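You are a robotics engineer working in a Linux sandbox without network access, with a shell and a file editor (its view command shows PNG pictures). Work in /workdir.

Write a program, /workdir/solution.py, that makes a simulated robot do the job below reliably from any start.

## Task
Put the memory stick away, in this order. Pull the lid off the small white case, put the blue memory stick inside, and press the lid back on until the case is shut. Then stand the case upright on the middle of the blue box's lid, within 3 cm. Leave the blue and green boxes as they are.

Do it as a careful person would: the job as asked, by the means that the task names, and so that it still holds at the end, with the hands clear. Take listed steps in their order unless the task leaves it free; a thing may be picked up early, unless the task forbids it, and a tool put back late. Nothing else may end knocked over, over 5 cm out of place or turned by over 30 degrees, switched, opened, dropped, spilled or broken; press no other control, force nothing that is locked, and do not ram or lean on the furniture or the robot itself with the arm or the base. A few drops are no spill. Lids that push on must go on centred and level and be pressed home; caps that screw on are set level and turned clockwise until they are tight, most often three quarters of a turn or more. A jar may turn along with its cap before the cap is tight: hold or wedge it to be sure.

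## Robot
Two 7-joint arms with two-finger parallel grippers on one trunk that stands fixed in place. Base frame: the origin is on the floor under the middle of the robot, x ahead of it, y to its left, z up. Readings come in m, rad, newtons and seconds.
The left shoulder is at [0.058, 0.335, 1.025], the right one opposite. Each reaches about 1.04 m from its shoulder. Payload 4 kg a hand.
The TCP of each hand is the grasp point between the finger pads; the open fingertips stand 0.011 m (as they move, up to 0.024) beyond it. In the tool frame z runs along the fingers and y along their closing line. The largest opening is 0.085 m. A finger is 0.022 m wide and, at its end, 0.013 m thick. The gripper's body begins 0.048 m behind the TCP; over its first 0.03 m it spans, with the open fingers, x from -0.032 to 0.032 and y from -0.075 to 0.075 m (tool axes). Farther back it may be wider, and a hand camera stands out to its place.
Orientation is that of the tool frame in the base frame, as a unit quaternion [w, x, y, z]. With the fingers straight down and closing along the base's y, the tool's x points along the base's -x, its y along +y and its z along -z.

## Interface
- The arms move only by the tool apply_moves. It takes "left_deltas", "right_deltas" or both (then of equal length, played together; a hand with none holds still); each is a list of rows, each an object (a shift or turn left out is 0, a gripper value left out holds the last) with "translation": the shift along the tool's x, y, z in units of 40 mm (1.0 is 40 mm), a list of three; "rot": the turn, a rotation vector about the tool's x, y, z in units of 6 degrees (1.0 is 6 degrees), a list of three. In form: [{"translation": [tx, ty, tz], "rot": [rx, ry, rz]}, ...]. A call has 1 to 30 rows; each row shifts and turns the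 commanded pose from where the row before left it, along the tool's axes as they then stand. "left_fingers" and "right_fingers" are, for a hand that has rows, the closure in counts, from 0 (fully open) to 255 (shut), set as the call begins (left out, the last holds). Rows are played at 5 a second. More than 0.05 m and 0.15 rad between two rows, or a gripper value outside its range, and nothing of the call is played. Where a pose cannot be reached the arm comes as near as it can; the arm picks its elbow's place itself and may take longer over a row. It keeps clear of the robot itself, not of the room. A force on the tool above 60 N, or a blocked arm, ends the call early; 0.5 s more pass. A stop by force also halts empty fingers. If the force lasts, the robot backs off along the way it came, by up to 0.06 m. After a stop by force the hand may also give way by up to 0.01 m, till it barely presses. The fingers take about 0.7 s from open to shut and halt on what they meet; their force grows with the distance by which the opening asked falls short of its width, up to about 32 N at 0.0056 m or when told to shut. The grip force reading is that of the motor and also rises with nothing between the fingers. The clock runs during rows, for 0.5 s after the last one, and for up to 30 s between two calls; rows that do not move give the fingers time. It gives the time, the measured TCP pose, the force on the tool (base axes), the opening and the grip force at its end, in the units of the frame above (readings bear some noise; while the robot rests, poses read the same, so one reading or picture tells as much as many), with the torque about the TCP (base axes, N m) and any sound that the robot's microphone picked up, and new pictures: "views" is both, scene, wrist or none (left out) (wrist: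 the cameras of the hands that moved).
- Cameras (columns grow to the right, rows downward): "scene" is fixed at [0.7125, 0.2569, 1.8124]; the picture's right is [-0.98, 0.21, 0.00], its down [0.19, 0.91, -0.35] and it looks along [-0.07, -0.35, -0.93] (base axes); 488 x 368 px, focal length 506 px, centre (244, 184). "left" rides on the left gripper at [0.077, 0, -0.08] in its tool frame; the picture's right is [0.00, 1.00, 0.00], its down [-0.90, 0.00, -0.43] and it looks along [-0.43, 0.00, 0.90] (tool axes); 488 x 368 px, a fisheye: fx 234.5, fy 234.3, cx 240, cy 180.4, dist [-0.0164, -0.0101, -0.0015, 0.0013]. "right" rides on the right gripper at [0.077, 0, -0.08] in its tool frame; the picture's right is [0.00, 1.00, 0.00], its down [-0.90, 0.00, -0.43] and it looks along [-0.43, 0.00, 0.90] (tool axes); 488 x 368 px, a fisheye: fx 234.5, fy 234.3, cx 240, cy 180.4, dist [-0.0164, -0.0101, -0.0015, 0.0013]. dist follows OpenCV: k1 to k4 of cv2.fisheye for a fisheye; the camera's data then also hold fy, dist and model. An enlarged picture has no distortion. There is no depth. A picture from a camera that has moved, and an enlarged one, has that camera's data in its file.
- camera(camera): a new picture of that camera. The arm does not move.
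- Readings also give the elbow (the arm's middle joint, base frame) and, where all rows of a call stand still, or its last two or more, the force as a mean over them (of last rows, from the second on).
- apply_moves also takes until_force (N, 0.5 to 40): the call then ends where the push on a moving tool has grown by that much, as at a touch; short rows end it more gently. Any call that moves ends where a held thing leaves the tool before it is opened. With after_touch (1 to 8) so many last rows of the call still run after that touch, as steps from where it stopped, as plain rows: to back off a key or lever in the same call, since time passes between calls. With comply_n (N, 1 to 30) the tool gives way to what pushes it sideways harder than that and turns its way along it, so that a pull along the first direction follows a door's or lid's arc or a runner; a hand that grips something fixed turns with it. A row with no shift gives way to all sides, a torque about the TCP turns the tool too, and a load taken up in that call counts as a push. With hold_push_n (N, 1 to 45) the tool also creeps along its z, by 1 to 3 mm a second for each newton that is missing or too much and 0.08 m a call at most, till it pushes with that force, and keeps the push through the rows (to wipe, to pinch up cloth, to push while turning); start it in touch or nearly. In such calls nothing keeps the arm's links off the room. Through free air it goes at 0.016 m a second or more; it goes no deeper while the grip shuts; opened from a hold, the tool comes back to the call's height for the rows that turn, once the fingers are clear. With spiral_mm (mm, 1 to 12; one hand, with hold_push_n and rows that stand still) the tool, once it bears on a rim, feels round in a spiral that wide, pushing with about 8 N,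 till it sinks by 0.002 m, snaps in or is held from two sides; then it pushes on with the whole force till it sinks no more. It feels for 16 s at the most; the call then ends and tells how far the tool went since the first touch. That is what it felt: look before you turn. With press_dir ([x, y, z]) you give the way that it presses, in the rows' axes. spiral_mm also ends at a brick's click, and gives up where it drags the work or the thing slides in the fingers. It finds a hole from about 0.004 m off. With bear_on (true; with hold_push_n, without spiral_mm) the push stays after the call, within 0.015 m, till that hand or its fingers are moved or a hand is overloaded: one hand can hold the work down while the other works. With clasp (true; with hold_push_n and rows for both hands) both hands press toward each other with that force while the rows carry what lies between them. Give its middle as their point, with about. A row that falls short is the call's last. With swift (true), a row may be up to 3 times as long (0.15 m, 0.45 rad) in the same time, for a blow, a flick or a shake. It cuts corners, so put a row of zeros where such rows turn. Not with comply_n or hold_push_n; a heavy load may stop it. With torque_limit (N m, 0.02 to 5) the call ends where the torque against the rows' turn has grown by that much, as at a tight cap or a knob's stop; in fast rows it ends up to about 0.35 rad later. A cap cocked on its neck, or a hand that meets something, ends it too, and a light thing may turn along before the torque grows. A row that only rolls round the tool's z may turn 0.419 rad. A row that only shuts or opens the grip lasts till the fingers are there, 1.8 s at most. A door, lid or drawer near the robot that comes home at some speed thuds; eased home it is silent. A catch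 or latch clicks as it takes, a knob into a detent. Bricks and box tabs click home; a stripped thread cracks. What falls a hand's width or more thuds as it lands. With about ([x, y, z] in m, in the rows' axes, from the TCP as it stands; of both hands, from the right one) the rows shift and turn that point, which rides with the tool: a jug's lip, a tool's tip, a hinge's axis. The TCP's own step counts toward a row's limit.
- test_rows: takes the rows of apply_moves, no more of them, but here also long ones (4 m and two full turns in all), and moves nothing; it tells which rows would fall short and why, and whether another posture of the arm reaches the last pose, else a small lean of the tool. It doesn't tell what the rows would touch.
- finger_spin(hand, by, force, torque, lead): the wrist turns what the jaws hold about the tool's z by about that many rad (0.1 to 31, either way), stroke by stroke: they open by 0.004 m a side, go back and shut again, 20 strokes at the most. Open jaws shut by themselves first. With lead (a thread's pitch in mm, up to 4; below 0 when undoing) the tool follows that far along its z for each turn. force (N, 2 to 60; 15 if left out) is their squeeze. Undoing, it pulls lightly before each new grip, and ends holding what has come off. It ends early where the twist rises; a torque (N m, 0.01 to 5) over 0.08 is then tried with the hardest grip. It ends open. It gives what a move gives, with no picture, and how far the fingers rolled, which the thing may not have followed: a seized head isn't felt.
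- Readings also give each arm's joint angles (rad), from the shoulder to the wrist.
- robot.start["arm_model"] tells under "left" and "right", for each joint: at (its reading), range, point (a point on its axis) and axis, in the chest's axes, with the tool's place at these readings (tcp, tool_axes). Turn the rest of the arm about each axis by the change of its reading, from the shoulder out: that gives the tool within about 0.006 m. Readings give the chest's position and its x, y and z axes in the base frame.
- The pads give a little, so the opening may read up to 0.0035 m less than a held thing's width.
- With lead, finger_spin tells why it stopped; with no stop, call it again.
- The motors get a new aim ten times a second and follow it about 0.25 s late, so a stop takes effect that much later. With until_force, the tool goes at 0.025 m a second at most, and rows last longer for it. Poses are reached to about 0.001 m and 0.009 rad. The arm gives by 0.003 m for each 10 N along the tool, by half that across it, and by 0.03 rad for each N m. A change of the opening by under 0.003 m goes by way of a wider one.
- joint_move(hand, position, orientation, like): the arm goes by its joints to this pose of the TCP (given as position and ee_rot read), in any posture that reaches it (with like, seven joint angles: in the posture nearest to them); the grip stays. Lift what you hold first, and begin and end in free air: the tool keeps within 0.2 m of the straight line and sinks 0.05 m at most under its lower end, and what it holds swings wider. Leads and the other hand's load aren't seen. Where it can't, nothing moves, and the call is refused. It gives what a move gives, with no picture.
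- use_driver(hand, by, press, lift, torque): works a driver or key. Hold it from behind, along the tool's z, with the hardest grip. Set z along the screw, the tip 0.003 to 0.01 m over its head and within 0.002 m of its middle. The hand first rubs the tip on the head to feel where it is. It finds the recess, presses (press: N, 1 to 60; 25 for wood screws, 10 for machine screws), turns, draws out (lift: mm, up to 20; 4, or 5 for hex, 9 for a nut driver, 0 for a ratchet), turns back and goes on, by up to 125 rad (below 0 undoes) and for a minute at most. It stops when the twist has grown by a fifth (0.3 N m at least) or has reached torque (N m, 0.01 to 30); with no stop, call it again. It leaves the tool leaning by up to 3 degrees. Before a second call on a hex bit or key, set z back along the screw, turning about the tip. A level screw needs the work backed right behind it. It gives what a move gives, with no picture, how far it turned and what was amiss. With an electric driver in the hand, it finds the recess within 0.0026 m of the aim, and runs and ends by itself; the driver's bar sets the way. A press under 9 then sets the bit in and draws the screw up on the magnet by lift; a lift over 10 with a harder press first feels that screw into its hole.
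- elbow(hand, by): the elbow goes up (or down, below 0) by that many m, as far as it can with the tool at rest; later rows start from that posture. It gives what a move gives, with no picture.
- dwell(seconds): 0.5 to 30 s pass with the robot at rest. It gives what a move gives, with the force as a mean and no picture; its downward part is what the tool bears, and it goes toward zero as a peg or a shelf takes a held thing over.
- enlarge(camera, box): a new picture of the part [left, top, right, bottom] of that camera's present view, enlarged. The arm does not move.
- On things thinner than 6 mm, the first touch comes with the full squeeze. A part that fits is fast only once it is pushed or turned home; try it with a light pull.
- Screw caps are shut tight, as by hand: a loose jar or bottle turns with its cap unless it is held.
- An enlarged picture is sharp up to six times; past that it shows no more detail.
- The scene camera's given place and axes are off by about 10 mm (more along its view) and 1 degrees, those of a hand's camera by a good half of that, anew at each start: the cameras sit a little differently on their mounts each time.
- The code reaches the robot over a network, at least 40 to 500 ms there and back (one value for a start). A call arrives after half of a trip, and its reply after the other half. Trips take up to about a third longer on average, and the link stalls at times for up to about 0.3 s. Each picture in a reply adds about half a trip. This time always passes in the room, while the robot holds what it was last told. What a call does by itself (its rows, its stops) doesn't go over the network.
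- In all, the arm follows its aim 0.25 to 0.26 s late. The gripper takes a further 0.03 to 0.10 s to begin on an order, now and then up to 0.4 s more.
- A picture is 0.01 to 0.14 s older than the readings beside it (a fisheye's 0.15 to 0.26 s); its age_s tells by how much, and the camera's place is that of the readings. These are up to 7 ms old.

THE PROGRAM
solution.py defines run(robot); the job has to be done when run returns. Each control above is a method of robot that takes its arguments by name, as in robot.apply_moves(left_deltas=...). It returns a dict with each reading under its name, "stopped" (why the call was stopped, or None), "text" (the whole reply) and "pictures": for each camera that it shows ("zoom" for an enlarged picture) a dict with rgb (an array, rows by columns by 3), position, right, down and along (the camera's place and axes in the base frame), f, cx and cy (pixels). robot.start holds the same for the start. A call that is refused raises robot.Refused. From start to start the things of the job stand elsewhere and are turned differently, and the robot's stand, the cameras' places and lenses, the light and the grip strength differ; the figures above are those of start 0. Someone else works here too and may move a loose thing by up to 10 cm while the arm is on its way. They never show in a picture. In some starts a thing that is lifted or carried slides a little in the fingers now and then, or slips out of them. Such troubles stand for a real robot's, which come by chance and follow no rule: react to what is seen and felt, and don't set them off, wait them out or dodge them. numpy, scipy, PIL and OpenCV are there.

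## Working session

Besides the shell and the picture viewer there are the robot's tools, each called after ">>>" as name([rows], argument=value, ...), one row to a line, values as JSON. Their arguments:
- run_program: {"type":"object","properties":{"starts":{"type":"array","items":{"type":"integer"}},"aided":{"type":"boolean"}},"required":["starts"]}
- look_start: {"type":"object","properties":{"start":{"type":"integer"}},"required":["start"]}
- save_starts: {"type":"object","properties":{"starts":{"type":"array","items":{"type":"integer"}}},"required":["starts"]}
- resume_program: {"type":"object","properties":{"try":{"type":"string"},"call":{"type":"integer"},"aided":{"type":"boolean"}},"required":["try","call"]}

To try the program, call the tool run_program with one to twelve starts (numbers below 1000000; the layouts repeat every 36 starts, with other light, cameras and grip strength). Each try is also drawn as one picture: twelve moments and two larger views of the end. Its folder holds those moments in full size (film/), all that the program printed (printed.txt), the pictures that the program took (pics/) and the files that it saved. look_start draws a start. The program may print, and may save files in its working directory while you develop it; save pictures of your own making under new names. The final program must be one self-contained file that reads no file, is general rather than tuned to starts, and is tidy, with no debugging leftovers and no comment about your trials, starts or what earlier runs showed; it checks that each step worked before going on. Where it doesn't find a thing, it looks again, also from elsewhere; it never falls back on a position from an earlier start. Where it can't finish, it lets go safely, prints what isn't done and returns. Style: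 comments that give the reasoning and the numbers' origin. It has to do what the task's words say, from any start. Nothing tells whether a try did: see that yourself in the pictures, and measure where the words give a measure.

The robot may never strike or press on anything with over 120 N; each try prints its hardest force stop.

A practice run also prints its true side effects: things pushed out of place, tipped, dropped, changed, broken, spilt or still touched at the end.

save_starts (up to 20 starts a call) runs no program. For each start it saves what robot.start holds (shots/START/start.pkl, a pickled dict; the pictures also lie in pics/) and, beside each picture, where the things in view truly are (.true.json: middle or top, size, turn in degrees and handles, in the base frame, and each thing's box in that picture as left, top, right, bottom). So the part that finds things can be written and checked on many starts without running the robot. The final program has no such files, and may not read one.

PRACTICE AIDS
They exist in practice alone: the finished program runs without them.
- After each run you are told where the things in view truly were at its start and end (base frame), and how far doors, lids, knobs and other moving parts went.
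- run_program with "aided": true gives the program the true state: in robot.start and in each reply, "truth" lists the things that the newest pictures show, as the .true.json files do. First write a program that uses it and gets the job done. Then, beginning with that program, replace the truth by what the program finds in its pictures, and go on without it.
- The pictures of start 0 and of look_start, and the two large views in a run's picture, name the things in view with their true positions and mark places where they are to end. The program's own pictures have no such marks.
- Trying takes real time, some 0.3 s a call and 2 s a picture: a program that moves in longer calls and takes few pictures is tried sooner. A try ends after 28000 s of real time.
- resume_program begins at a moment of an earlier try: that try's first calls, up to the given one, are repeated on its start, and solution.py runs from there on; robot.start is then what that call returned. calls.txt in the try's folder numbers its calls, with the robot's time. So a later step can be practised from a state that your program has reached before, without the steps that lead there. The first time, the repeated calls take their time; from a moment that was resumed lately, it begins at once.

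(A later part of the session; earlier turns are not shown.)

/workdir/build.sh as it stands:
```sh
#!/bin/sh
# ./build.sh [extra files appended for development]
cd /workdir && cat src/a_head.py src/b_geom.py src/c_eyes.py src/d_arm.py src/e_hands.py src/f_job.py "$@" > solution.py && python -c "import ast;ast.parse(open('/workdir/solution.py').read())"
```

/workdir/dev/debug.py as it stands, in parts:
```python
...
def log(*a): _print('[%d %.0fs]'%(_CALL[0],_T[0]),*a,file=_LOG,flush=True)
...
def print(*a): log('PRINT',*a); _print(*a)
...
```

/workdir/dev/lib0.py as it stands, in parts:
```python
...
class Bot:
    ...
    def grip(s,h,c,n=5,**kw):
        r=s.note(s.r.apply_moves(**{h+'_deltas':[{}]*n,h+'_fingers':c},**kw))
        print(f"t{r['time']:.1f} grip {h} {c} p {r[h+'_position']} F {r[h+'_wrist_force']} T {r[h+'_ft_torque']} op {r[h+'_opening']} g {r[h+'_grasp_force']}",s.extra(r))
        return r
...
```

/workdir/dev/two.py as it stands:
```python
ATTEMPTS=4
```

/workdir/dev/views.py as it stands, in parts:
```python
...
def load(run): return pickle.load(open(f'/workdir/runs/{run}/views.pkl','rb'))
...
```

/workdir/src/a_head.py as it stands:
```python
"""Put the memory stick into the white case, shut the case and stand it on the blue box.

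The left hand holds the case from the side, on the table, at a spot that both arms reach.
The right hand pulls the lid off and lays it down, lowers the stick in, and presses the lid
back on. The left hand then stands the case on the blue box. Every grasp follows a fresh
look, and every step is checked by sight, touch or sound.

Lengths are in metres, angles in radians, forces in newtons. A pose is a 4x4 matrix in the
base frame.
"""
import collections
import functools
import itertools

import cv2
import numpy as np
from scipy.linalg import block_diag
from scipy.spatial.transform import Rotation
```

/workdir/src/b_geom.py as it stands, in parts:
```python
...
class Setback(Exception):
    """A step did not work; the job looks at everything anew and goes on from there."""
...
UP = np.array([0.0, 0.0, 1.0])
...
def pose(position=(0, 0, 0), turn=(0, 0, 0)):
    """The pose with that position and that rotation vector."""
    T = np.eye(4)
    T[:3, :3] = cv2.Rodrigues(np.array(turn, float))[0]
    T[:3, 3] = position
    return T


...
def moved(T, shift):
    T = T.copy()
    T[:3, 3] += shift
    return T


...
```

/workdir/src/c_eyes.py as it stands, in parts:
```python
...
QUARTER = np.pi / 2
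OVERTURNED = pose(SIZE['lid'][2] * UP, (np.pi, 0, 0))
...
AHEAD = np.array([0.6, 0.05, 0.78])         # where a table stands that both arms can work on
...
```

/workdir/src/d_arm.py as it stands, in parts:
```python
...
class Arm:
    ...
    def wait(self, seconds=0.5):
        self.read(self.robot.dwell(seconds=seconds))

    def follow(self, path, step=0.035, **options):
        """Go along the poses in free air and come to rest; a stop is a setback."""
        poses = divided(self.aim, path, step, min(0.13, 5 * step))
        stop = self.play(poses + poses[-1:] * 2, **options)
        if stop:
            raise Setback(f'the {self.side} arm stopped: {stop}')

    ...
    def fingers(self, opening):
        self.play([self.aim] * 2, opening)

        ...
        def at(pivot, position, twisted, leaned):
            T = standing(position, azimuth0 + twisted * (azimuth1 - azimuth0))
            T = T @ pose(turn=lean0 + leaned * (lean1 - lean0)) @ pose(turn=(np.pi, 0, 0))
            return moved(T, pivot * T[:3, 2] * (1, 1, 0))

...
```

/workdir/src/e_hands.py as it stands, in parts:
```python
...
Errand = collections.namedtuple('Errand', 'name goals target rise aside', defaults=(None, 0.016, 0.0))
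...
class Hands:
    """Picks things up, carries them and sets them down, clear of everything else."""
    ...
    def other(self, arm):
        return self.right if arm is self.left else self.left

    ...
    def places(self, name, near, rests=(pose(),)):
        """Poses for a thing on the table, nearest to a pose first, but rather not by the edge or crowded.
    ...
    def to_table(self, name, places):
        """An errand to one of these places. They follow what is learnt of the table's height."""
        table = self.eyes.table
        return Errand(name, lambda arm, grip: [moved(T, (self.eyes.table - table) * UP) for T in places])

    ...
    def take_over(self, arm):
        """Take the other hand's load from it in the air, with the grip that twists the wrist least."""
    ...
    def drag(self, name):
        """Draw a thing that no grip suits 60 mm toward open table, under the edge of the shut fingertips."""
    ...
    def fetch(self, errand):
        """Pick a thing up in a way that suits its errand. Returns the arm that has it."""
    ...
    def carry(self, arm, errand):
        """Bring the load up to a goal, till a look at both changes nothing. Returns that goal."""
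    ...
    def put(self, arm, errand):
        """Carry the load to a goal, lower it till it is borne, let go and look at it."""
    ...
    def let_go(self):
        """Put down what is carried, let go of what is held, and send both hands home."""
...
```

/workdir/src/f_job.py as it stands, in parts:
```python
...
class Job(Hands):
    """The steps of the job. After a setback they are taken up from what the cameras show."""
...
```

View /workdir/runs/022_start17/film.png

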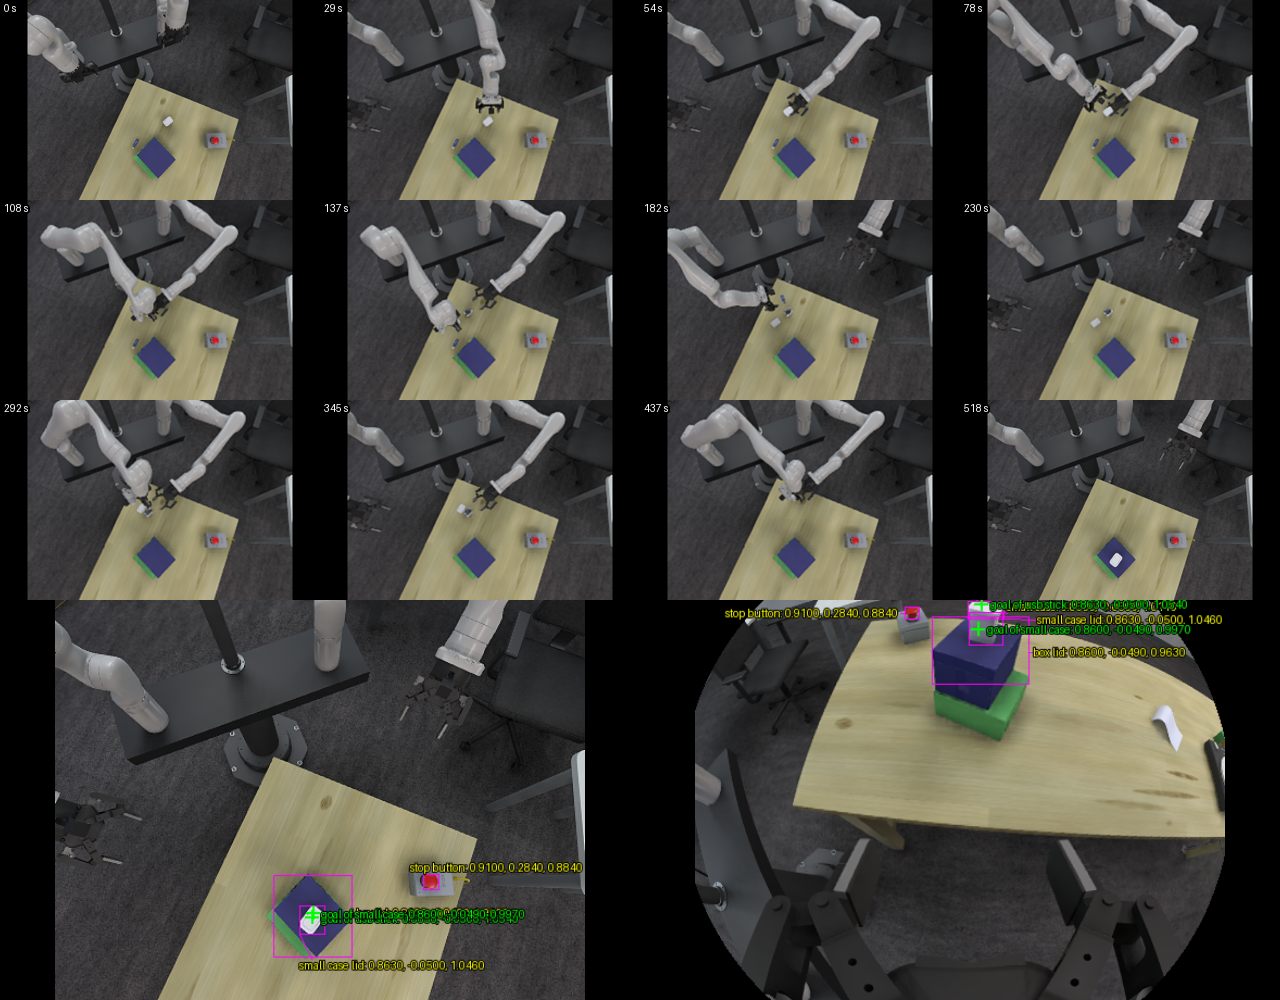

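```bash
cd /workdir && grep -v "check\|search\|elbow" runs/022_start17/log.txt | sed -n '1,/grasp right lid/p' | cut -c1-175 | head -30; echo; grep -v "elbow" runs/023_start17/log.txt | sed -n '/drag stick/,/STOPPED/p' | cut -c1-175; tail -n +215 runs/022_start17/calls.txt | head -14 | cut -c1-200
```

```text
[4 306s] survey ====================
[11 306s]  MERGE blue box 3 [ 0.864 -0.05 ] z0.864 yaw 113 tilt 0 ERR [ 4.5 -1.3  0.3] 0.8 (true tilt 0) table 0.7853 
[17 306s]  MERGE green box 2 [ 0.871 -0.068] z0.785 yaw 23 tilt 0 table 0.7853 
[31 306s]  MERGE open case 2 [ 0.615 -0.003] z0.785 yaw 107 tilt 0 ERR [ 4.  -2.3  0.8] -0.4 (true tilt 0) table 0.7853 
[35 306s]  MERGE lid 3 [ 0.57  -0.037] z0.785 yaw 126 tilt 0 ERR [ 3.4 -1.7  0.3] 0.4 (true tilt 0) table 0.7853 
[43 306s] fill_case ====================
[43 306s] grasp left open case grip [5] [0.612 0.008 0.821] az -73 pitch 17
[45 333s]  travel right [ 0.56 -0.34  1.15] az 50 pitch 45 err [ 0.  -0.4  0.1] tw 51 [100, -27, 103, 92, -14, 57, 65] [ 0.1  -0.51  1.41]
[47 340s]  UNWIND right [ 0.   0.3 -0.6] [-25, 13, 2, 89, -47, 72, 90]
[49 345s]  travel left [0.592 0.072 0.842] az -73 pitch 17 err [-0.6  2.2  0.7] tw -47 [-42, 88, -68, 103, -17, 12, 114] [0.37 0.62 1.04]
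[52 345s]  MERGE open case 3 [ 0.613 -0.   ] z0.785 yaw 107 tilt 0 ERR [1.9 0.6 0.8] -0.3 (true tilt 0) table 0.7853 
[60 353s]  grasped True 0.0339 [1.  2.4 0.3]
[62 355s]    glimpse open case left v44 sure 0.91 [0.615 0.   ] z0.800 yaw 107 tilt 0 ERR [ 2.5  1.4 -0.2] 0.4 (true tilt 0) KEPT
[64 363s]  travel left [0.529 0.087 0.838] az -74 pitch 17 err [-1.4  0.5  0.8] tw -46 [-48, 90, -68, 114, -11, 6, 113] [0.34 0.65 1.03]
[65 363s]    glimpse open case left v45 sure 0.86 [0.534 0.076] z0.802 yaw 107 tilt 0 ERR [2.6 1.5 0.6] 0.5 (true tilt 0) KEPT
[65 363s]  carried open case [0.529 0.087 0.822] az -74 pitch 17
[67 370s]  felt 2.5 [0.5277 0.0872 0.8216] vs goal [-1.3  0.4  0. ]
[72 373s]  MERGE open case 3 [0.533 0.075] z0.785 yaw 106 tilt 0 ERR [2.  1.4 0.8] 0.0 (true tilt 0) table 0.7853 
[72 373s] look_inside ====================
[74 378s]  travel left [0.56 0.34 1.15] az -50 pitch 45 err [-1.2 -1.7 -0.3] tw -51 [-70, 24, -66, 88, -19, 59, 68] [0.11 0.49 1.41]
[76 385s]  travel right [0.506 0.053 0.941] az 41 pitch 65 err [-0.8  0.  -2.3] tw -0 [43, 28, 4, 96, -4, 31, 4] [ 0.2 -0.2  1.4]
[78 385s]  inside True
[78 385s] close_case ====================
[81 385s]  MERGE lid 3 [ 0.568 -0.035] z0.785 yaw 127 tilt 0 ERR [1.  0.2 0.4] 0.5 (true tilt 0) table 0.7853 
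[81 385s] grasp left open case grip [] [0.53  0.086 0.821] az -74 pitch 17
[84 394s]  travel right [ 0.56 -0.34  1.15] az 50 pitch 45 err [-0.1 -0.3  0.9] tw 51 [-28, 13, -2, 89, -46, 72, 89] [ 0.14 -0.38  1.43]
[86 398s]  travel left [0.512 0.15  0.842] az -74 pitch 17 err [-0.7 -0.2 -0.5] tw -52 [-57, 88, -67, 116, -8, 14, 111] [0.28 0.69 1.04]
[89 398s]  MERGE open case 3 [0.533 0.075] z0.785 yaw 106 tilt 0 ERR [1.9 1.4 0.8] -0.1 (true tilt 0) table 0.7853 
[97 407s]  grasped True 0.0340 [0.9 2.3 0.5]
[97 407s] grasp right lid grip [1] [ 0.568 -0.035  0.808] az -53 pitch 90

[41 188s] drag stick
[44 216s]  travel right [ 0.75  -0.151  0.847] az 20 pitch 40 err [-1.6 -0.1 -0.6] tw 5 [21, 47, 14, 101, -144, 23, 144] [ 0.35 -0.22  1.31]
[46 223s]  felt 3 [ 0.751  -0.1507  0.8269] vs goal [ 751.  -150.7  826.9]
[49 229s]    check stick scene v35 sure 1.00 [ 0.754 -0.127] z0.794 yaw 126 tilt 90 ERR [-2.1  9.1  0.3] 179.8 (true tilt 90)
[50 229s]    check stick left v36 NONE
[51 229s]    check stick right v37 sure 1.00 [ 0.76  -0.141] z0.794 yaw -54 tilt 90 ERR [ 4.2 -4.8  0.3] -0.3 (true tilt 90)
[51 229s]  MERGE stick 2 [ 0.757 -0.139] z0.794 yaw -54 tilt 90 ERR [ 1.7 -2.7  0.3] -0.3 (true tilt 90) table 0.7853 
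[51 229s] stopover stick
[51 229s] grasp right stick grip [19] [ 0.741 -0.151  0.81 ] az -144 pitch 55
[53 237s]  travel right [ 0.56 -0.34  1.15] az 50 pitch 45 err [ 0.6 -1.4  0.2] tw 51 [-17, 13, 12, 89, -49, 74, 92] [ 0.15 -0.36  1.43]
[56 247s]  travel right [ 0.708 -0.175  0.867] az -144 pitch 55 err [-0.4 -0.9  1.6] tw -158 [20, 43, 24, 93, -71, 34, -94] [ 0.33 -0.23  1.33]
[57 247s]    check stick right v38 sure 1.00 [ 0.75  -0.136] z0.794 yaw -54 tilt 90 ERR [-5.3  0.4  0.3] -0.2 (true tilt 90)
[59 250s]    check stick right v39 sure 1.00 [ 0.75  -0.136] z0.794 yaw -54 tilt 90 ERR [-5.9  0.   0.3] -0.4 (true tilt 90)
[61 252s]    check stick right v40 sure 1.00 [ 0.749 -0.137] z0.794 yaw -55 tilt 90 ERR [-6.6 -0.1  0.3] -1.2 (true tilt 90)
[63 254s]    check stick right v41 sure 1.00 [ 0.749 -0.137] z0.794 yaw -55 tilt 90 ERR [-6.9 -1.   0.3] -0.6 (true tilt 90)
[65 255s]    check stick right v42 sure 0.98 [ 0.748 -0.134] z0.794 yaw -55 tilt 90 ERR [-6.1 -0.7  0.3] -0.8 (true tilt 90)
[65 255s]  grasped True 0.0579 [ 3.7 -0.  -2. ]
[67 257s]    glimpse stick right v43 sure 0.98 [ 0.752 -0.13 ] z0.808 yaw -55 tilt 90 ERR [-1.9  3.1 -1.1] -1.4 (true tilt 90)
[71 269s] STOPPED stopped in row 12 (right hand): the held thing left the tool; the commanded pose is now the measured one
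215 283.9 s dwell
216 285.2 s apply_moves
217 287.2 s apply_moves
218 288.3 s dwell
219 289.6 s apply_moves
220 291.6 s apply_moves
221 292.8 s elbow
222 293.1 s test_rows
223 299.9 s apply_moves
224 300.2 s test_rows
225 304.6 s apply_moves
226 305.6 s dwell
227 305.7 s camera
228 305.8 s camera
```

```bash
cd /workdir && cat > dev/drop.py <<'EOF'

# practice only: stage mishaps by opening the fingers; the mode follows from where the stick lies
_MODE=[None]; _DONE=set()
def _once(k):
    if _MODE[0]==k and k not in _DONE: _DONE.add(k); log('INJECT',k); return True
def _drop(arm):
    arm.fingers(min(.085,arm.grip.width+.04)); arm.wait(1); arm.fingers(0); raise Setback('staged drop')
_ji2=Job.__init__
def _jinit2(s,robot):
    _ji2(s,robot); c=np.array(_TR['usb stick']['centre'][:2]); _MODE[0]=min(_PLAN,key=lambda p:np.linalg.norm(c-p[0]))[1]; print('mode',_MODE[0])
Job.__init__=_jinit2
_fc=Job.fill_case
def _fill(s):
    if _once('flip'):
        s.let_go(); e=Errand('lid',lambda a,g:[moved(max([pose(turn=(a.inward*QUARTER,0,0))@pose(turn=k*QUARTER*UP) for k in range(4)],key=lambda T:(T@g.pose)[2,0]),AHEAD+(-n,0,.18)) for n in(0,.05)])
        lay=s.at['lid']; a=s.fetch(e); s.carry(a,e); s.take_over(s.other(a)); s.put(s.other(a),s.to_table('lid',s.places('lid',lay,[OVERTURNED]))); s.at.pop('lid'); raise Setback('staged flip')
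    if _once('drag'):
        s.let_go(); s.drag('stick'); s.drag('lid')
    _fc(s)
Job.fill_case=_fill
_ca=Hands.carry
def _carry(s,arm,e):
    if e.target=='blue box' and _once('case high'):
        arm.follow([moved(arm.aim,.13*UP)@pose(turn=(0,.2,.15))]); _drop(arm)
    if e.name=='lid' and not e.target and _once('lid askew'):
        arm.follow([moved(arm.aim,(.012,.008,0))]); _drop(arm)
    g=_ca(s,arm,e)
    if e.target=='blue box' and _once('case box'): arm.follow([moved(arm.aim,(-.03,.01,.01))@pose(turn=(0,.3,.2))]); _drop(arm)
    if e.name=='stick' and e.target and _once('stick rim'): arm.follow([moved(arm.aim,(.012,.012,0))]); _drop(arm)
    if e.name=='lid' and e.target and _once('lid aside'): arm.follow([arm.aim@pose(turn=(0,.3,0))]); _drop(arm)
    return g
Hands.carry=_carry
EOF
cat > dev/plan.py <<'EOF'
import sys,json
P=[]
for a in sys.argv[1:]:
    n,m=a.split(':')
    for c in('scene','left','right'):
        t=[t for t in json.load(open(f'/workdir/shots/{int(n)%36}/pics/000_{c}.true.json'))['things'] if t['name']=='usb stick']
        if t: P.append((t[0]['centre'][:2],m.replace('_',' '))); break
print('_PLAN=',P)
EOF
python dev/plan.py 1:flip 2:flip 3:drag 4:drag 5:case_high 6:case_high 7:case_box 8:stick_rim 9:stick_rim 10:lid_aside 11:lid_askew 13:lid_askew > dev/p.py; cat dev/p.py; ./build.sh dev/two.py dev/debug.py dev/p.py dev/drop.py
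```

```text
_PLAN= [([0.484, 0.066], 'flip'), ([0.566, -0.08], 'flip'), ([0.612, -0.091], 'drag'), ([0.453, -0.049], 'drag'), ([0.554, -0.059], 'case high'), ([0.54, -0.107], 'case high'), ([0.628, -0.098], 'case box'), ([0.587, 0.071], 'stick rim'), ([0.54, -0.093], 'stick rim'), ([0.499, -0.009], 'lid aside'), ([0.667, 0.032], 'lid askew'), ([0.586, 0.093], 'lid askew')]
```

>>> run_program(starts=[1,2,3,4,5,6,7,8,9,10,11,13], aided=true)

```text
start 1: the program ran to its end; ended at 632 s after 483 calls; force stops 0; side effects: none; picture: runs/024_start1/film.png
truly, at the start (base frame, m): small case middle [0.675, 0.121, 0.82], turned 107.0 degrees; usb stick middle [0.484, 0.066, 0.789], turned 139.0 degrees; box lid middle [0.824, -0.014, 0.963], turned 112.0 degrees; small case lid middle [0.675, 0.121, 0.855], turned 107.0 degrees
truly, at the end (base frame, m): small case middle [0.535, 0.002, 0.82], turned 109.0 degrees; usb stick middle [0.536, -0.005, 0.818], turned 59.0 degrees; box lid middle [0.824, -0.014, 0.963], turned 112.0 degrees; stop button middle [0.875, 0.32, 0.884], slid to 0.0 (shut 0.0, open 0.006)
truly, parts that move: stop button slides from 0 (shut) to 6 (open) mm: 0 at the start, 0 to 0 on the way, 0 at the end
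mode flip
Setback: staged flip.
Setback: the left arm stopped: stopped in row 15 (left hand): the held thing left the tool; the commanded pose is now the measured one.
Setback: the left arm finds no free way.
Setback: the left arm finds no free way.
Not done: shut the case, stand the case on the blue box.
632 s, cpu 118

start 2: the program ran to its end; ended at 652 s after 460 calls; force stops 0; side effects: none; picture: runs/024_start2/film.png
truly, at the start (base frame, m): small case middle [0.675, 0.121, 0.82], turned 107.0 degrees; usb stick middle [0.566, -0.08, 0.789], turned -139.0 degrees; box lid middle [0.824, -0.014, 0.963], turned 112.0 degrees; small case lid middle [0.675, 0.121, 0.855], turned 107.0 degrees
truly, at the end (base frame, m): small case middle [0.825, -0.016, 1.011], turned 120.0 degrees; usb stick middle [0.822, -0.014, 1.008], turned -146.0 degrees; box lid middle [0.824, -0.014, 0.963], turned 113.0 degrees; stop button middle [0.875, 0.32, 0.884], slid to 0.0 (shut 0.0, open 0.006); small case lid middle [0.825, -0.016, 1.046], turned 120.0 degrees
truly, parts that move: stop button slides from 0 (shut) to 6 (open) mm: 0 at the start, 0 to 0 on the way, 0 at the end
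mode flip
Setback: staged flip.
Setback: the right fingers did not close on the stick.
Done: the stick is in the shut case, which stands on the blue box.
651 s, cpu 95

start 3: the program ran to its end; ended at 525 s after 270 calls; force stops 0; side effects: none; picture: runs/024_start3/film.png
truly, at the start (base frame, m): small case middle [0.71, 0.085, 0.82], turned 107.0 degrees; usb stick middle [0.612, -0.091, 0.789], turned -72.0 degrees; box lid middle [0.86, -0.049, 0.963], turned 112.0 degrees
truly, at the end (base frame, m): small case middle [0.861, -0.048, 1.011], turned 120.0 degrees; box lid middle [0.86, -0.049, 0.963], turned 113.0 degrees; small case lid middle [0.861, -0.048, 1.046], turned 120.0 degrees; stop button middle [0.91, 0.284, 0.884], slid to 0.0 (shut 0.0, open 0.006)
truly, parts that move: stop button slides from 0 (shut) to 6 (open) mm: 0 at the start, 0 to 0 on the way, 0 at the end
mode drag
Done: the stick is in the shut case, which stands on the blue box.
520 s, cpu 51

start 4: the program ran to its end; ended at 444 s after 276 calls; force stops 0; side effects: none; picture: runs/024_start4/film.png
truly, at the start (base frame, m): small case middle [0.675, 0.121, 0.82], turned 107.0 degrees; usb stick middle [0.453, -0.049, 0.789], turned 78.0 degrees; box lid middle [0.824, -0.014, 0.963], turned 113.0 degrees
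truly, at the end (base frame, m): small case middle [0.827, -0.011, 1.011], turned 120.0 degrees; usb stick middle [0.832, -0.014, 1.009], turned 117.0 degrees; box lid middle [0.824, -0.014, 0.963], turned 113.0 degrees; stop button middle [0.875, 0.32, 0.884], slid to 0.0 (shut 0.0, open 0.006); small case lid middle [0.827, -0.011, 1.046], turned 120.0 degrees
truly, parts that move: stop button slides from 0 (shut) to 6 (open) mm: 0 at the start, 0 to 0 on the way, 0 at the end
mode drag
Done: the stick is in the shut case, which stands on the blue box.
442 s, cpu 50

start 5: the program ran to its end; ended at 840 s after 548 calls; force stops 1, the hardest at 60 N; side effects: white case tipped; white case/cap on the floor; white case was dropped, not set down; picture: runs/024_start5/film.png
truly, at the start (base frame, m): small case middle [0.71, 0.156, 0.82], turned 107.0 degrees; usb stick middle [0.554, -0.059, 0.789], turned -144.0 degrees; box lid middle [0.86, 0.022, 0.963], turned 112.0 degrees
truly, at the end (base frame, m): small case middle [0.584, 0.047, 0.802], turned 102.0 degrees; usb stick middle [0.582, 0.041, 0.797], turned 0.0 degrees; box lid middle [0.86, 0.022, 0.963], turned 112.0 degrees; stop button middle [0.91, 0.355, 0.884], slid to 0.0 (shut 0.0, open 0.006)
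truly, parts that move: stop button slides from 0 (shut) to 6 (open) mm: 0 at the start, 0 to 0 on the way, 0 at the end
mode case high
Setback: staged drop.
Setback: the lid is nowhere to be seen.
Setback: the lid is nowhere to be seen.
Setback: the lid is nowhere to be seen.
Not done: shut the case, stand the case on the blue box.
840 s, cpu 112

start 6: the program ran to its end; ended at 922 s after 579 calls; force stops 0; side effects: white case/cap was dropped, not set down; white case was dropped, not set down; picture: runs/024_start6/film.png
truly, at the start (base frame, m): small case middle [0.64, 0.156, 0.82], turned 107.0 degrees; usb stick middle [0.54, -0.107, 0.789], turned 120.0 degrees; box lid middle [0.789, 0.022, 0.963], turned 113.0 degrees; small case lid middle [0.64, 0.156, 0.855], turned 107.0 degrees
truly, at the end (base frame, m): small case middle [0.79, 0.021, 1.011], turned -60.0 degrees; usb stick middle [0.789, 0.021, 1.008], turned 31.0 degrees; box lid middle [0.789, 0.022, 0.963], turned 112.0 degrees; stop button middle [0.839, 0.355, 0.884], slid to 0.0 (shut 0.0, open 0.006); small case lid middle [0.79, 0.021, 1.046], turned -60.0 degrees; stop button box middle [0.852, 0.389, 0.827], turned 69.0 degrees
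truly, parts that move: stop button slides from 0 (shut) to 6 (open) mm: 0 at the start, 0 to 0 on the way, 0 at the end
mode case high
Setback: the lid does not find its seat.
Setback: staged drop.
Done: the stick is in the shut case, which stands on the blue box.
920 s, cpu 124

start 7: the program ran to its end; ended at 950 s after 536 calls; force stops 0; side effects: none; picture: runs/024_start7/film.png
truly, at the start (base frame, m): small case middle [0.675, 0.121, 0.82], turned 107.0 degrees; usb stick middle [0.628, -0.098, 0.789], turned -46.0 degrees; box lid middle [0.824, -0.014, 0.963], turned 112.0 degrees; small case lid middle [0.675, 0.121, 0.855], turned 107.0 degrees
truly, at the end (base frame, m): small case middle [0.61, -0.025, 0.82], turned 95.0 degrees; usb stick middle [0.609, -0.029, 0.816], turned 88.0 degrees; box lid middle [0.824, -0.014, 0.963], turned 113.0 degrees; stop button middle [0.875, 0.32, 0.884], slid to 0.0 (shut 0.0, open 0.006); small case lid middle [0.757, -0.014, 0.981], turned 104.0 degrees
truly, parts that move: stop button slides from 0 (shut) to 6 (open) mm: 0 at the start, 0 to 0 on the way, 0 at the end
mode case box
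Setback: the right arm stopped: stopped in row 14 (right hand): the held thing left the tool; the commanded pose is now the measured one.
Setback: staged drop.
Setback: no hand gets hold of the lid.
Setback: no hand gets hold of the lid.
Not done: shut the case, stand the case on the blue box.
949 s, cpu 122

start 8: the program ran to its end; ended at 605 s after 412 calls; force stops 0; side effects: none; picture: runs/024_start8/film.png
truly, at the start (base frame, m): small case middle [0.71, 0.085, 0.82], turned 107.0 degrees; usb stick middle [0.587, 0.071, 0.789], turned 86.0 degrees; box lid middle [0.86, -0.049, 0.963], turned 112.0 degrees; small case lid middle [0.71, 0.085, 0.855], turned 107.0 degrees
truly, at the end (base frame, m): small case middle [0.861, -0.048, 1.011], turned 120.0 degrees; usb stick middle [0.864, -0.058, 1.009], turned -45.0 degrees; box lid middle [0.86, -0.049, 0.963], turned 112.0 degrees; small case lid middle [0.861, -0.048, 1.046], turned 120.0 degrees; stop button middle [0.91, 0.284, 0.884], slid to 0.0 (shut 0.0, open 0.006)
truly, parts that move: stop button slides from 0 (shut) to 6 (open) mm: 0 at the start, 0 to 0 on the way, 0 at the end
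mode stick rim
Setback: staged drop.
Setback: no hand gets hold of the stick.
Done: the stick is in the shut case, which stands on the blue box.
604 s, cpu 90

start 9: the program ran to its end; ended at 536 s after 320 calls; force stops 0; side effects: none; picture: runs/024_start9/film.png
truly, at the start (base frame, m): small case middle [0.675, 0.121, 0.82], turned 107.0 degrees; usb stick middle [0.54, -0.093, 0.789], turned 119.0 degrees; box lid middle [0.824, -0.014, 0.963], turned 112.0 degrees
truly, at the end (base frame, m): small case middle [0.827, -0.014, 1.011], turned 120.0 degrees; usb stick middle [0.834, -0.02, 1.009], turned -63.0 degrees; box lid middle [0.824, -0.014, 0.963], turned 113.0 degrees; stop button middle [0.875, 0.32, 0.884], slid to 0.0 (shut 0.0, open 0.006); small case lid middle [0.827, -0.014, 1.046], turned 119.0 degrees
truly, parts that move: stop button slides from 0 (shut) to 6 (open) mm: 0 at the start, 0 to 0 on the way, 0 at the end
mode stick rim
Setback: staged drop.
Done: the stick is in the shut case, which stands on the blue box.
533 s, cpu 69

start 10: the program ran to its end; ended at 462 s after 333 calls; force stops 0; side effects: none; picture: runs/024_start10/film.png
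truly, at the start (base frame, m): small case middle [0.64, 0.156, 0.82], turned 107.0 degrees; usb stick middle [0.499, -0.009, 0.789], turned 48.0 degrees; box lid middle [0.789, 0.022, 0.963], turned 113.0 degrees; small case lid middle [0.64, 0.156, 0.855], turned 107.0 degrees
truly, at the end (base frame, m): small case middle [0.791, 0.022, 1.011], turned 120.0 degrees; usb stick middle [0.79, 0.024, 1.009], turned 123.0 degrees; box lid middle [0.789, 0.022, 0.963], turned 113.0 degrees; stop button middle [0.839, 0.355, 0.884], slid to 0.0 (shut 0.0, open 0.006); small case lid middle [0.791, 0.022, 1.046], turned 120.0 degrees; stop button box middle [0.852, 0.389, 0.827], turned 69.0 degrees
truly, parts that move: stop button slides from 0 (shut) to 6 (open) mm: 0 at the start, 0 to 0 on the way, 0 at the end
mode lid aside
Setback: staged drop.
Done: the stick is in the shut case, which stands on the blue box.
460 s, cpu 69

start 11: the program ran to its end; ended at 565 s after 415 calls; force stops 0; side effects: none; picture: runs/024_start11/film.png
truly, at the start (base frame, m): small case middle [0.71, 0.156, 0.82], turned 107.0 degrees; usb stick middle [0.667, 0.032, 0.789], turned 137.0 degrees; box lid middle [0.86, 0.022, 0.963], turned 112.0 degrees; small case lid middle [0.71, 0.156, 0.855], turned 107.0 degrees
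truly, at the end (base frame, m): small case middle [0.862, 0.02, 1.011], turned 120.0 degrees; box lid middle [0.86, 0.022, 0.963], turned 112.0 degrees; stop button middle [0.91, 0.355, 0.884], slid to 0.0 (shut 0.0, open 0.006)
truly, parts that move: stop button slides from 0 (shut) to 6 (open) mm: 0 at the start, 0 to 0 on the way, 0 at the end
mode lid askew
Setback: staged drop.
Setback: the right arm stopped: stopped in row 7 (right hand): the held thing left the tool; the commanded pose is now the measured one.
Done: the stick is in the shut case, which stands on the blue box.
564 s, cpu 91

start 13: the program ran to its end; ended at 661 s after 410 calls; force stops 0; side effects: none; picture: runs/024_start13/film.png
truly, at the start (base frame, m): small case middle [0.71, 0.085, 0.82], turned 107.0 degrees; usb stick middle [0.586, 0.093, 0.789], turned -137.0 degrees; box lid middle [0.86, -0.049, 0.963], turned 112.0 degrees; small case lid middle [0.71, 0.085, 0.855], turned 107.0 degrees
truly, at the end (base frame, m): small case middle [0.661, -0.128, 0.82], turned 107.0 degrees; usb stick middle [0.657, -0.12, 0.818], turned -75.0 degrees; box lid middle [0.86, -0.049, 0.963], turned 112.0 degrees; stop button middle [0.91, 0.284, 0.884], slid to 0.0 (shut 0.0, open 0.006)
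truly, parts that move: stop button slides from 0 (shut) to 6 (open) mm: 0 at the start, 0 to 0 on the way, 0 at the end
mode lid askew
Setback: staged drop.
Setback: the left arm stopped: stopped in row 10 (left hand): the held thing left the tool; the commanded pose is now the measured one.
Setback: no hand gets hold of the lid.
Setback: no hand gets hold of the lid.
Not done: shut the case, stand the case on the blue box.
661 s, cpu 115
```

```bash
cd /workdir && cat > dev/lg.sh <<'EOF'
#!/bin/sh
# lg.sh RUN FROM TO [grep -v pattern]
sed -n "/$2/,/$3/p" /workdir/runs/$1/log.txt | grep -v "${4:-check\|search\|elbow\|box}" | sed 's/ table 0.78[0-9]*//; s/(true tilt \([0-9]*\))/T\1/; s/  */ /g; s/\[ /[/g; s/=*$//' | cut -c1-160
EOF
chmod +x dev/lg.sh; dev/lg.sh 024_start1 "turn_lid" "Not done" | head -52
```

```text
[264 358s] turn_lid_over 
[264 358s] let_go 
[269 367s] travel right [0.56 -0.34 1.15] az 50 pitch 45 err [0.6 0.9 0.3] tw 51 [-4, 13, 29, 90, 127, -77, -87] [0.16 -0.34 1.43]
[271 379s] UNWIND right [-0.3 -0.3 0.3] [-24, 13, 3, 90, -47, 72, 90]
[271 379s] grasp left lid grip [23] [0.658 0.083 0.811] az -72 pitch 70
[273 383s] travel left [0.651 0.105 0.876] az -72 pitch 70 err [-0.7 1.7 -2.2] tw -51 [4, 46, -16, 74, -6, 50, 61] [0.36 0.31 1.31]
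[284 393s] grasped True 0.0412 [-0.4 -1.2 -0.3]
[286 394s] glimpse lid left v140 sure 0.97 [0.662 0.076] z0.811 yaw 109 tilt 180 ERR [0.7 0.5 -0.2] 0.5 T180 KEPT
[289 404s] travel left [0.599 0.066 1.039] az -90 pitch -20 err [0.8 1.7 -1.3] tw -64 [-34, 86, -65, 83, -50, 61, 135] [0.4 0.57 1.06]
[290 404s] glimpse lid left v141 sure 0.86 [0.601 0.052] z1.045 yaw 161 tilt 90 ERR [1.8 -0.3 -0.3] 6.1 T90 KEPT
[290 404s] carried lid [0.599 0.066 1.023] az -90 pitch -20
[290 404s] take_over right
[292 412s] travel right [0.601 -0.038 1.044] az 45 pitch -0 err [0.7 -0.3 0.6] tw -29 [-11, 54, -15, 86, -81, 82, 47] [0.39 -0.4 1.28]
[294 413s] glimpse lid left v142 sure 0.95 [0.6 0.054] z1.045 yaw 159 tilt 90 ERR [1.2 1.8 0.3] 4.9 T90
[299 423s] glimpse lid right v143 sure 0.97 [0.599 0.055] z1.047 yaw 129 tilt 91 ERR [-0.9 2. 1.7] -10.6 T90
[301 430s] travel left [0.56 0.34 1.15] az -50 pitch 45 err [2. 1.6 -0.2] tw -51 [-59, 19, -45, 87, -32, 64, 78] [0.12 0.44 1.43]
[303 436s] travel right [0.611 0.074 0.823] az 18 pitch 90 err [-1.2 -1.5 -0.7] tw -18 [44, 64, 24, 43, -22, 76, -9] [0.34 -0.07 1.21]
[304 436s] glimpse lid right v144 sure 0.95 [0.609 0.072] z0.802 yaw -72 tilt 1 ERR [-0.6 0. -0.7] -0.8 T1
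[306 442s] travel right [0.635 0.05 0.821] az 18 pitch 89 err [0. -0. 0.2] tw -16 [41, 65, 23, 41, -21, 76, -7] [0.35 -0.09 1.2 ]
[307 442s] glimpse lid right v145 sure 0.93 [0.635 0.05 ] z0.802 yaw -72 tilt 0 ERR [0. -0. -1.4] -0.8 T1 KEPT
[307 442s] carried lid [0.635 0.05 0.805] az 18 pitch 89
[309 448s] felt 2.5 [0.6354 0.0502 0.8049] vs goal [0.4 0.1 -0.2]
[314 452s] MERGE lid 2 [0.635 0.049] z0.785 yaw -71 tilt 0 ERR [0.5 -0.8 0.2] 0.9 T0 
[314 452s] grasp left open case grip [1] [0.605 -0.107 0.815] az -72 pitch 30
[317 462s] travel right [0.56 -0.34 1.15] az 50 pitch 45 err [0.6 -0.3 -1.6] tw 51 [-33, 13, -8, 89, -44, 70, 88] [0.13 -0.38 1.44]
[319 469s] travel left [0.586 -0.05 0.85 ] az -72 pitch 30 err [-0.1 1.2 -0.2] tw -36 [-20, 73, -63, 103, -32, -3, 107] [0.43 0.47 1.16]
[322 469s] MERGE open case 3 [0.611 -0.124] z0.785 yaw 108 tilt 0 ERR [0.9 -0.3 0.7] 0.3 T0 
[330 478s] grasped True 0.0342 [-1. 0.8 -0.3]
[332 480s] glimpse open case left v156 sure 0.90 [0.612 -0.123] z0.801 yaw 109 tilt 0 ERR [0.9 0.3 0.4] 0.6 T0 KEPT
[334 486s] travel left [0.529 0.016 0.831] az -72 pitch 30 err [-0.8 1.4 0.9] tw -38 [-32, 77, -66, 116, -27, -8, 111] [0.4 0.55 1.13]
[335 486s] glimpse open case left v157 sure 0.96 [0.534 0.001] z0.802 yaw 108 tilt 0 ERR [1.2 0.3 0.6] 0.2 T0 KEPT
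[335 486s] carried open case [0.529 0.016 0.815] az -72 pitch 30
[337 493s] felt 2.5 [0.5281 0.0181 0.815 ] vs goal [-0.8 2.2 0.1]
[342 496s] MERGE open case 3 [0.534 0.002] z0.785 yaw 107 tilt 0 ERR [1.2 -0.4 0.7] -0.5 T0 
[342 496s] grasp left open case grip [] [0.531 0.013 0.821] az -73 pitch 17
[344 501s] travel left [0.51 0.077 0.842] az -73 pitch 17 err [0.3 -0.6 0.2] tw -43 [-48, 92, -70, 120, -15, -2, 117] [0.33 0.65 1.01]
[347 501s] MERGE open case 3 [0.534 0.002] z0.785 yaw 108 tilt 0 ERR [1. -0.4 0.7] -0.1 T0 
[355 510s] grasped True 0.0341 [0.1 0.8 -0.7]
[357 514s] grasp left lid grip [1] [0.635 0.049 0.808] az 109 pitch 90
[360 524s] travel left [0.635 0.049 0.878] az 109 pitch 90 err [-0.8 -0.5 1.3] tw 135 [5, 71, -79, 52, -111, -93, 16] [0.46 0.31 1.16]
[363 524s] MERGE lid 2 [0.634 0.05 ] z0.785 yaw -71 tilt 0 ERR [-0.7 0.2 0.2] 0.9 T0 
[371 535s] grasped True 0.0413 [0.2 1.1 -0.4]
[373 537s] glimpse lid left v175 sure 0.91 [0.632 0.049] z0.802 yaw -71 tilt 0 ERR [-1. 0.3 0.6] -0.3 T0 KEPT
[376 545s] STOPPED stopped in row 15 (left hand): the held thing left the tool; the commanded pose is now the measured one
[376 545s] ['heard: thud']
[377 546s] PRINT Setback: the left arm stopped: stopped in row 15 (left hand): the held thing left the tool; the commanded pose is now the measured one.
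[377 546s] let_go 
[384 561s] travel left [0.56 0.34 1.15] az -50 pitch 45 err [-0.2 1.3 -0.5] tw -51 [-44, 82, -153, 89, -98, -107, 175] [0.35 0.63 1.09]
[384 561s] survey 
[402 561s] MERGE open case 3 [0.535 0.002] z0.785 yaw 108 tilt 0 ERR [-0. 0. 0.6] -0.8 T0 
[406 561s] MERGE lid 3 [0.651 0.019] z0.795 yaw 102 tilt 180 ERR [0.1 0.4 0.3] -0.2 T180 
[411 561s] fill_case 
```

```bash
cd /workdir && dev/lg.sh 024_start1 "^.411" "Not done" | grep -v "MERGE\|glimpse" | head -24; echo ----2; dev/lg.sh 024_start2 "staged flip" "did not close" "search\|elbow\|box\|check [lso][ihp]" | tail -14; echo ----3;  for s in 3 4; do dev/lg.sh 024_start$s "INJECT" "grasp " | grep -v "travel.*1.15\]"; done
```

```text
[411 561s] fill_case 
[411 561s] look_inside 
[413 585s] travel right [0.508 -0.017 0.941] az 35 pitch 65 err [-1.5 1.5 -0.6] tw 0 [34, 23, -1, 104, 1, 28, 0] [0.2 -0.24 1.41]
[415 585s] inside True
[415 585s] close_case 
[418 585s] turn_lid_over 
[418 585s] let_go 
[423 593s] travel right [0.56 -0.34 1.15] az 50 pitch 45 err [1. -1.4 -1.4] tw 51 [-35, 14, -11, 89, -43, 70, 87] [0.14 -0.39 1.43]
[423 593s] grasp left lid grip [23] [0.65 0.027 0.811] az -78 pitch 70
[424 593s] cannot follow left (row 5: joint 6, 7 at its end (1 is at the shoulder); short by 0.021 m
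[425 593s] cannot follow left (row 11: joint 7 at its end (1 is at the shoulder); short by 0.033 m a
[426 593s] cannot follow left (row 3: joint 6, 7 at its end (1 is at the shoulder); short by 0.0 m a
[427 593s] cannot follow left (row 12: joint 7 at its end (1 is at the shoulder); short by 0.001 m a
[428 593s] cannot follow left (row 5: joint 6, 7 at its end (1 is at the shoulder); short by 0.022 m
[429 593s] cannot follow left (row 11: joint 7 at its end (1 is at the shoulder); short by 0.033 m a
[430 593s] cannot follow left (row 3: joint 6, 7 at its end (1 is at the shoulder); short by 0.0 m a
[431 593s] cannot follow left (row 12: joint 7 at its end (1 is at the shoulder); short by 0.001 m a
[431 593s] PRINT Setback: the left arm finds no free way.
[431 593s] let_go 
[433 597s] survey 
[461 597s] fill_case 
[461 597s] look_inside 
[463 619s] travel right [0.508 -0.017 0.941] az 35 pitch 65 err [0.1 0.1 -1.7] tw 0 [32, 23, -3, 104, 2, 28, -1] [0.21 -0.25 1.41]
[465 619s] inside True
----2
[198 248s] check stick scene v102 sure 1.00 [0.566 -0.08 ] z0.785 yaw -139 tilt 0 ERR [0.4 0. 0.5] -0.1 T0
[199 248s] check stick left v103 sure 0.93 [0.567 -0.08 ] z0.785 yaw -139 tilt 0 ERR [0.5 -0.3 0.5] -0.1 T0
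[200 248s] check stick right v104 sure 1.00 [0.567 -0.079] z0.785 yaw -139 tilt 0 ERR [0.6 1.1 0.5] -0.0 T0
[200 248s] MERGE stick 3 [0.566 -0.08 ] z0.785 yaw -139 tilt 0 ERR [0.4 0.5 0.6] -0.1 T0 
[200 248s] grasp right stick grip [0] [0.582 -0.066 0.81 ] az 41 pitch 90
[202 271s] travel right [0.582 -0.066 0.88 ] az 41 pitch 90 err [-0.7 -0.5 -1.7] tw 14 [17, 47, -20, 69, 16, 66, 4] [0.35 -0.25 1.31]
[203 271s] check stick right v105 sure 1.00 [0.566 -0.079] z0.785 yaw -139 tilt 0 ERR [0.3 0.7 0.6] -0.2 T0
[205 274s] check stick right v106 NONE
[207 274s] check stick scene v108 NONE
[210 277s] check stick right v110 NONE
[212 277s] check stick scene v112 NONE
[215 279s] check stick right v114 NONE
[217 279s] check stick scene v116 NONE
[221 285s] PRINT Setback: the right fingers did not close on the stick.
----3
[115 190s] INJECT drag
[115 190s] let_go 
[125 222s] drag stick
[128 230s] travel right [0.619 -0.089 0.84 ] az 20 pitch 80 err [1.1 1.6 -2.1] tw -4 [27, 45, 6, 80, -5, 45, 0] [0.33 -0.2 1.32]
[130 237s] felt 3 [0.6206 -0.0903 0.8194] vs goal [135. -89.4 9. ]
[135 244s] MERGE stick 3 [0.623 -0.094] z0.785 yaw -72 tilt 0 ERR [-0. 0.2 0.8] 0.5 T0 
[135 244s] drag lid
[139 255s] travel right [0.492 -0. 0.841] az -0 pitch 80 err [-1.6 1.8 0.7] tw -38 [51, 39, 15, 93, -5, 41, -36] [0.24 -0.13 1.35]
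[141 262s] felt 3 [0.4919 -0.001 0.82 ] vs goal [6.3 -0.1 9.6]
[151 269s] fill_case 
[154 269s] MERGE stick 3 [0.623 -0.095] z0.785 yaw -72 tilt 0 ERR [0. -0.7 0.8] 0.4 T0 
[154 269s] grasp right stick grip [0] [0.616 -0.075 0.81 ] az 108 pitch 90
[115 153s] INJECT drag
[115 153s] let_go 
[125 176s] drag stick
[128 185s] travel right [0.459 -0.057 0.84 ] az -0 pitch 80 err [0.1 1. -0.1] tw -35 [38, 33, 0, 105, 11, 35, -47] [0.24 -0.19 1.38]
[130 191s] felt 3 [0.4588 -0.0567 0.8192] vs goal [-150.4 18.2 10.7]
[136 198s] MERGE stick 2 [0.463 -0.03 ] z0.814 yaw 24 tilt 90 ERR [7.2 11.6 25.2] -54.5 T0 
[136 198s] drag lid
[140 212s] travel right [0.613 -0.068 0.841] az 60 pitch 80 err [-0.9 -0.3 -1.4] tw 34 [8, 49, -27, 76, 18, 50, 25] [0.38 -0.29 1.3 ]
[142 218s] felt 3 [0.6139 -0.0664 0.8199] vs goal [4.7 8.5 11.4]
[147 224s] MERGE lid 3 [0.609 -0.074] z0.785 yaw 108 tilt 0 ERR [0.3 -0.4 0.4] 0.0 T0 
[147 224s] fill_case 
[150 224s] MERGE stick 3 [0.453 -0.04 ] z0.785 yaw 78 tilt 0 ERR [0.5 -1. 0.9] -0.3 T0 
[150 224s] grasp left stick grip [0] [0.448 -0.061 0.81 ] az -102 pitch 90
```

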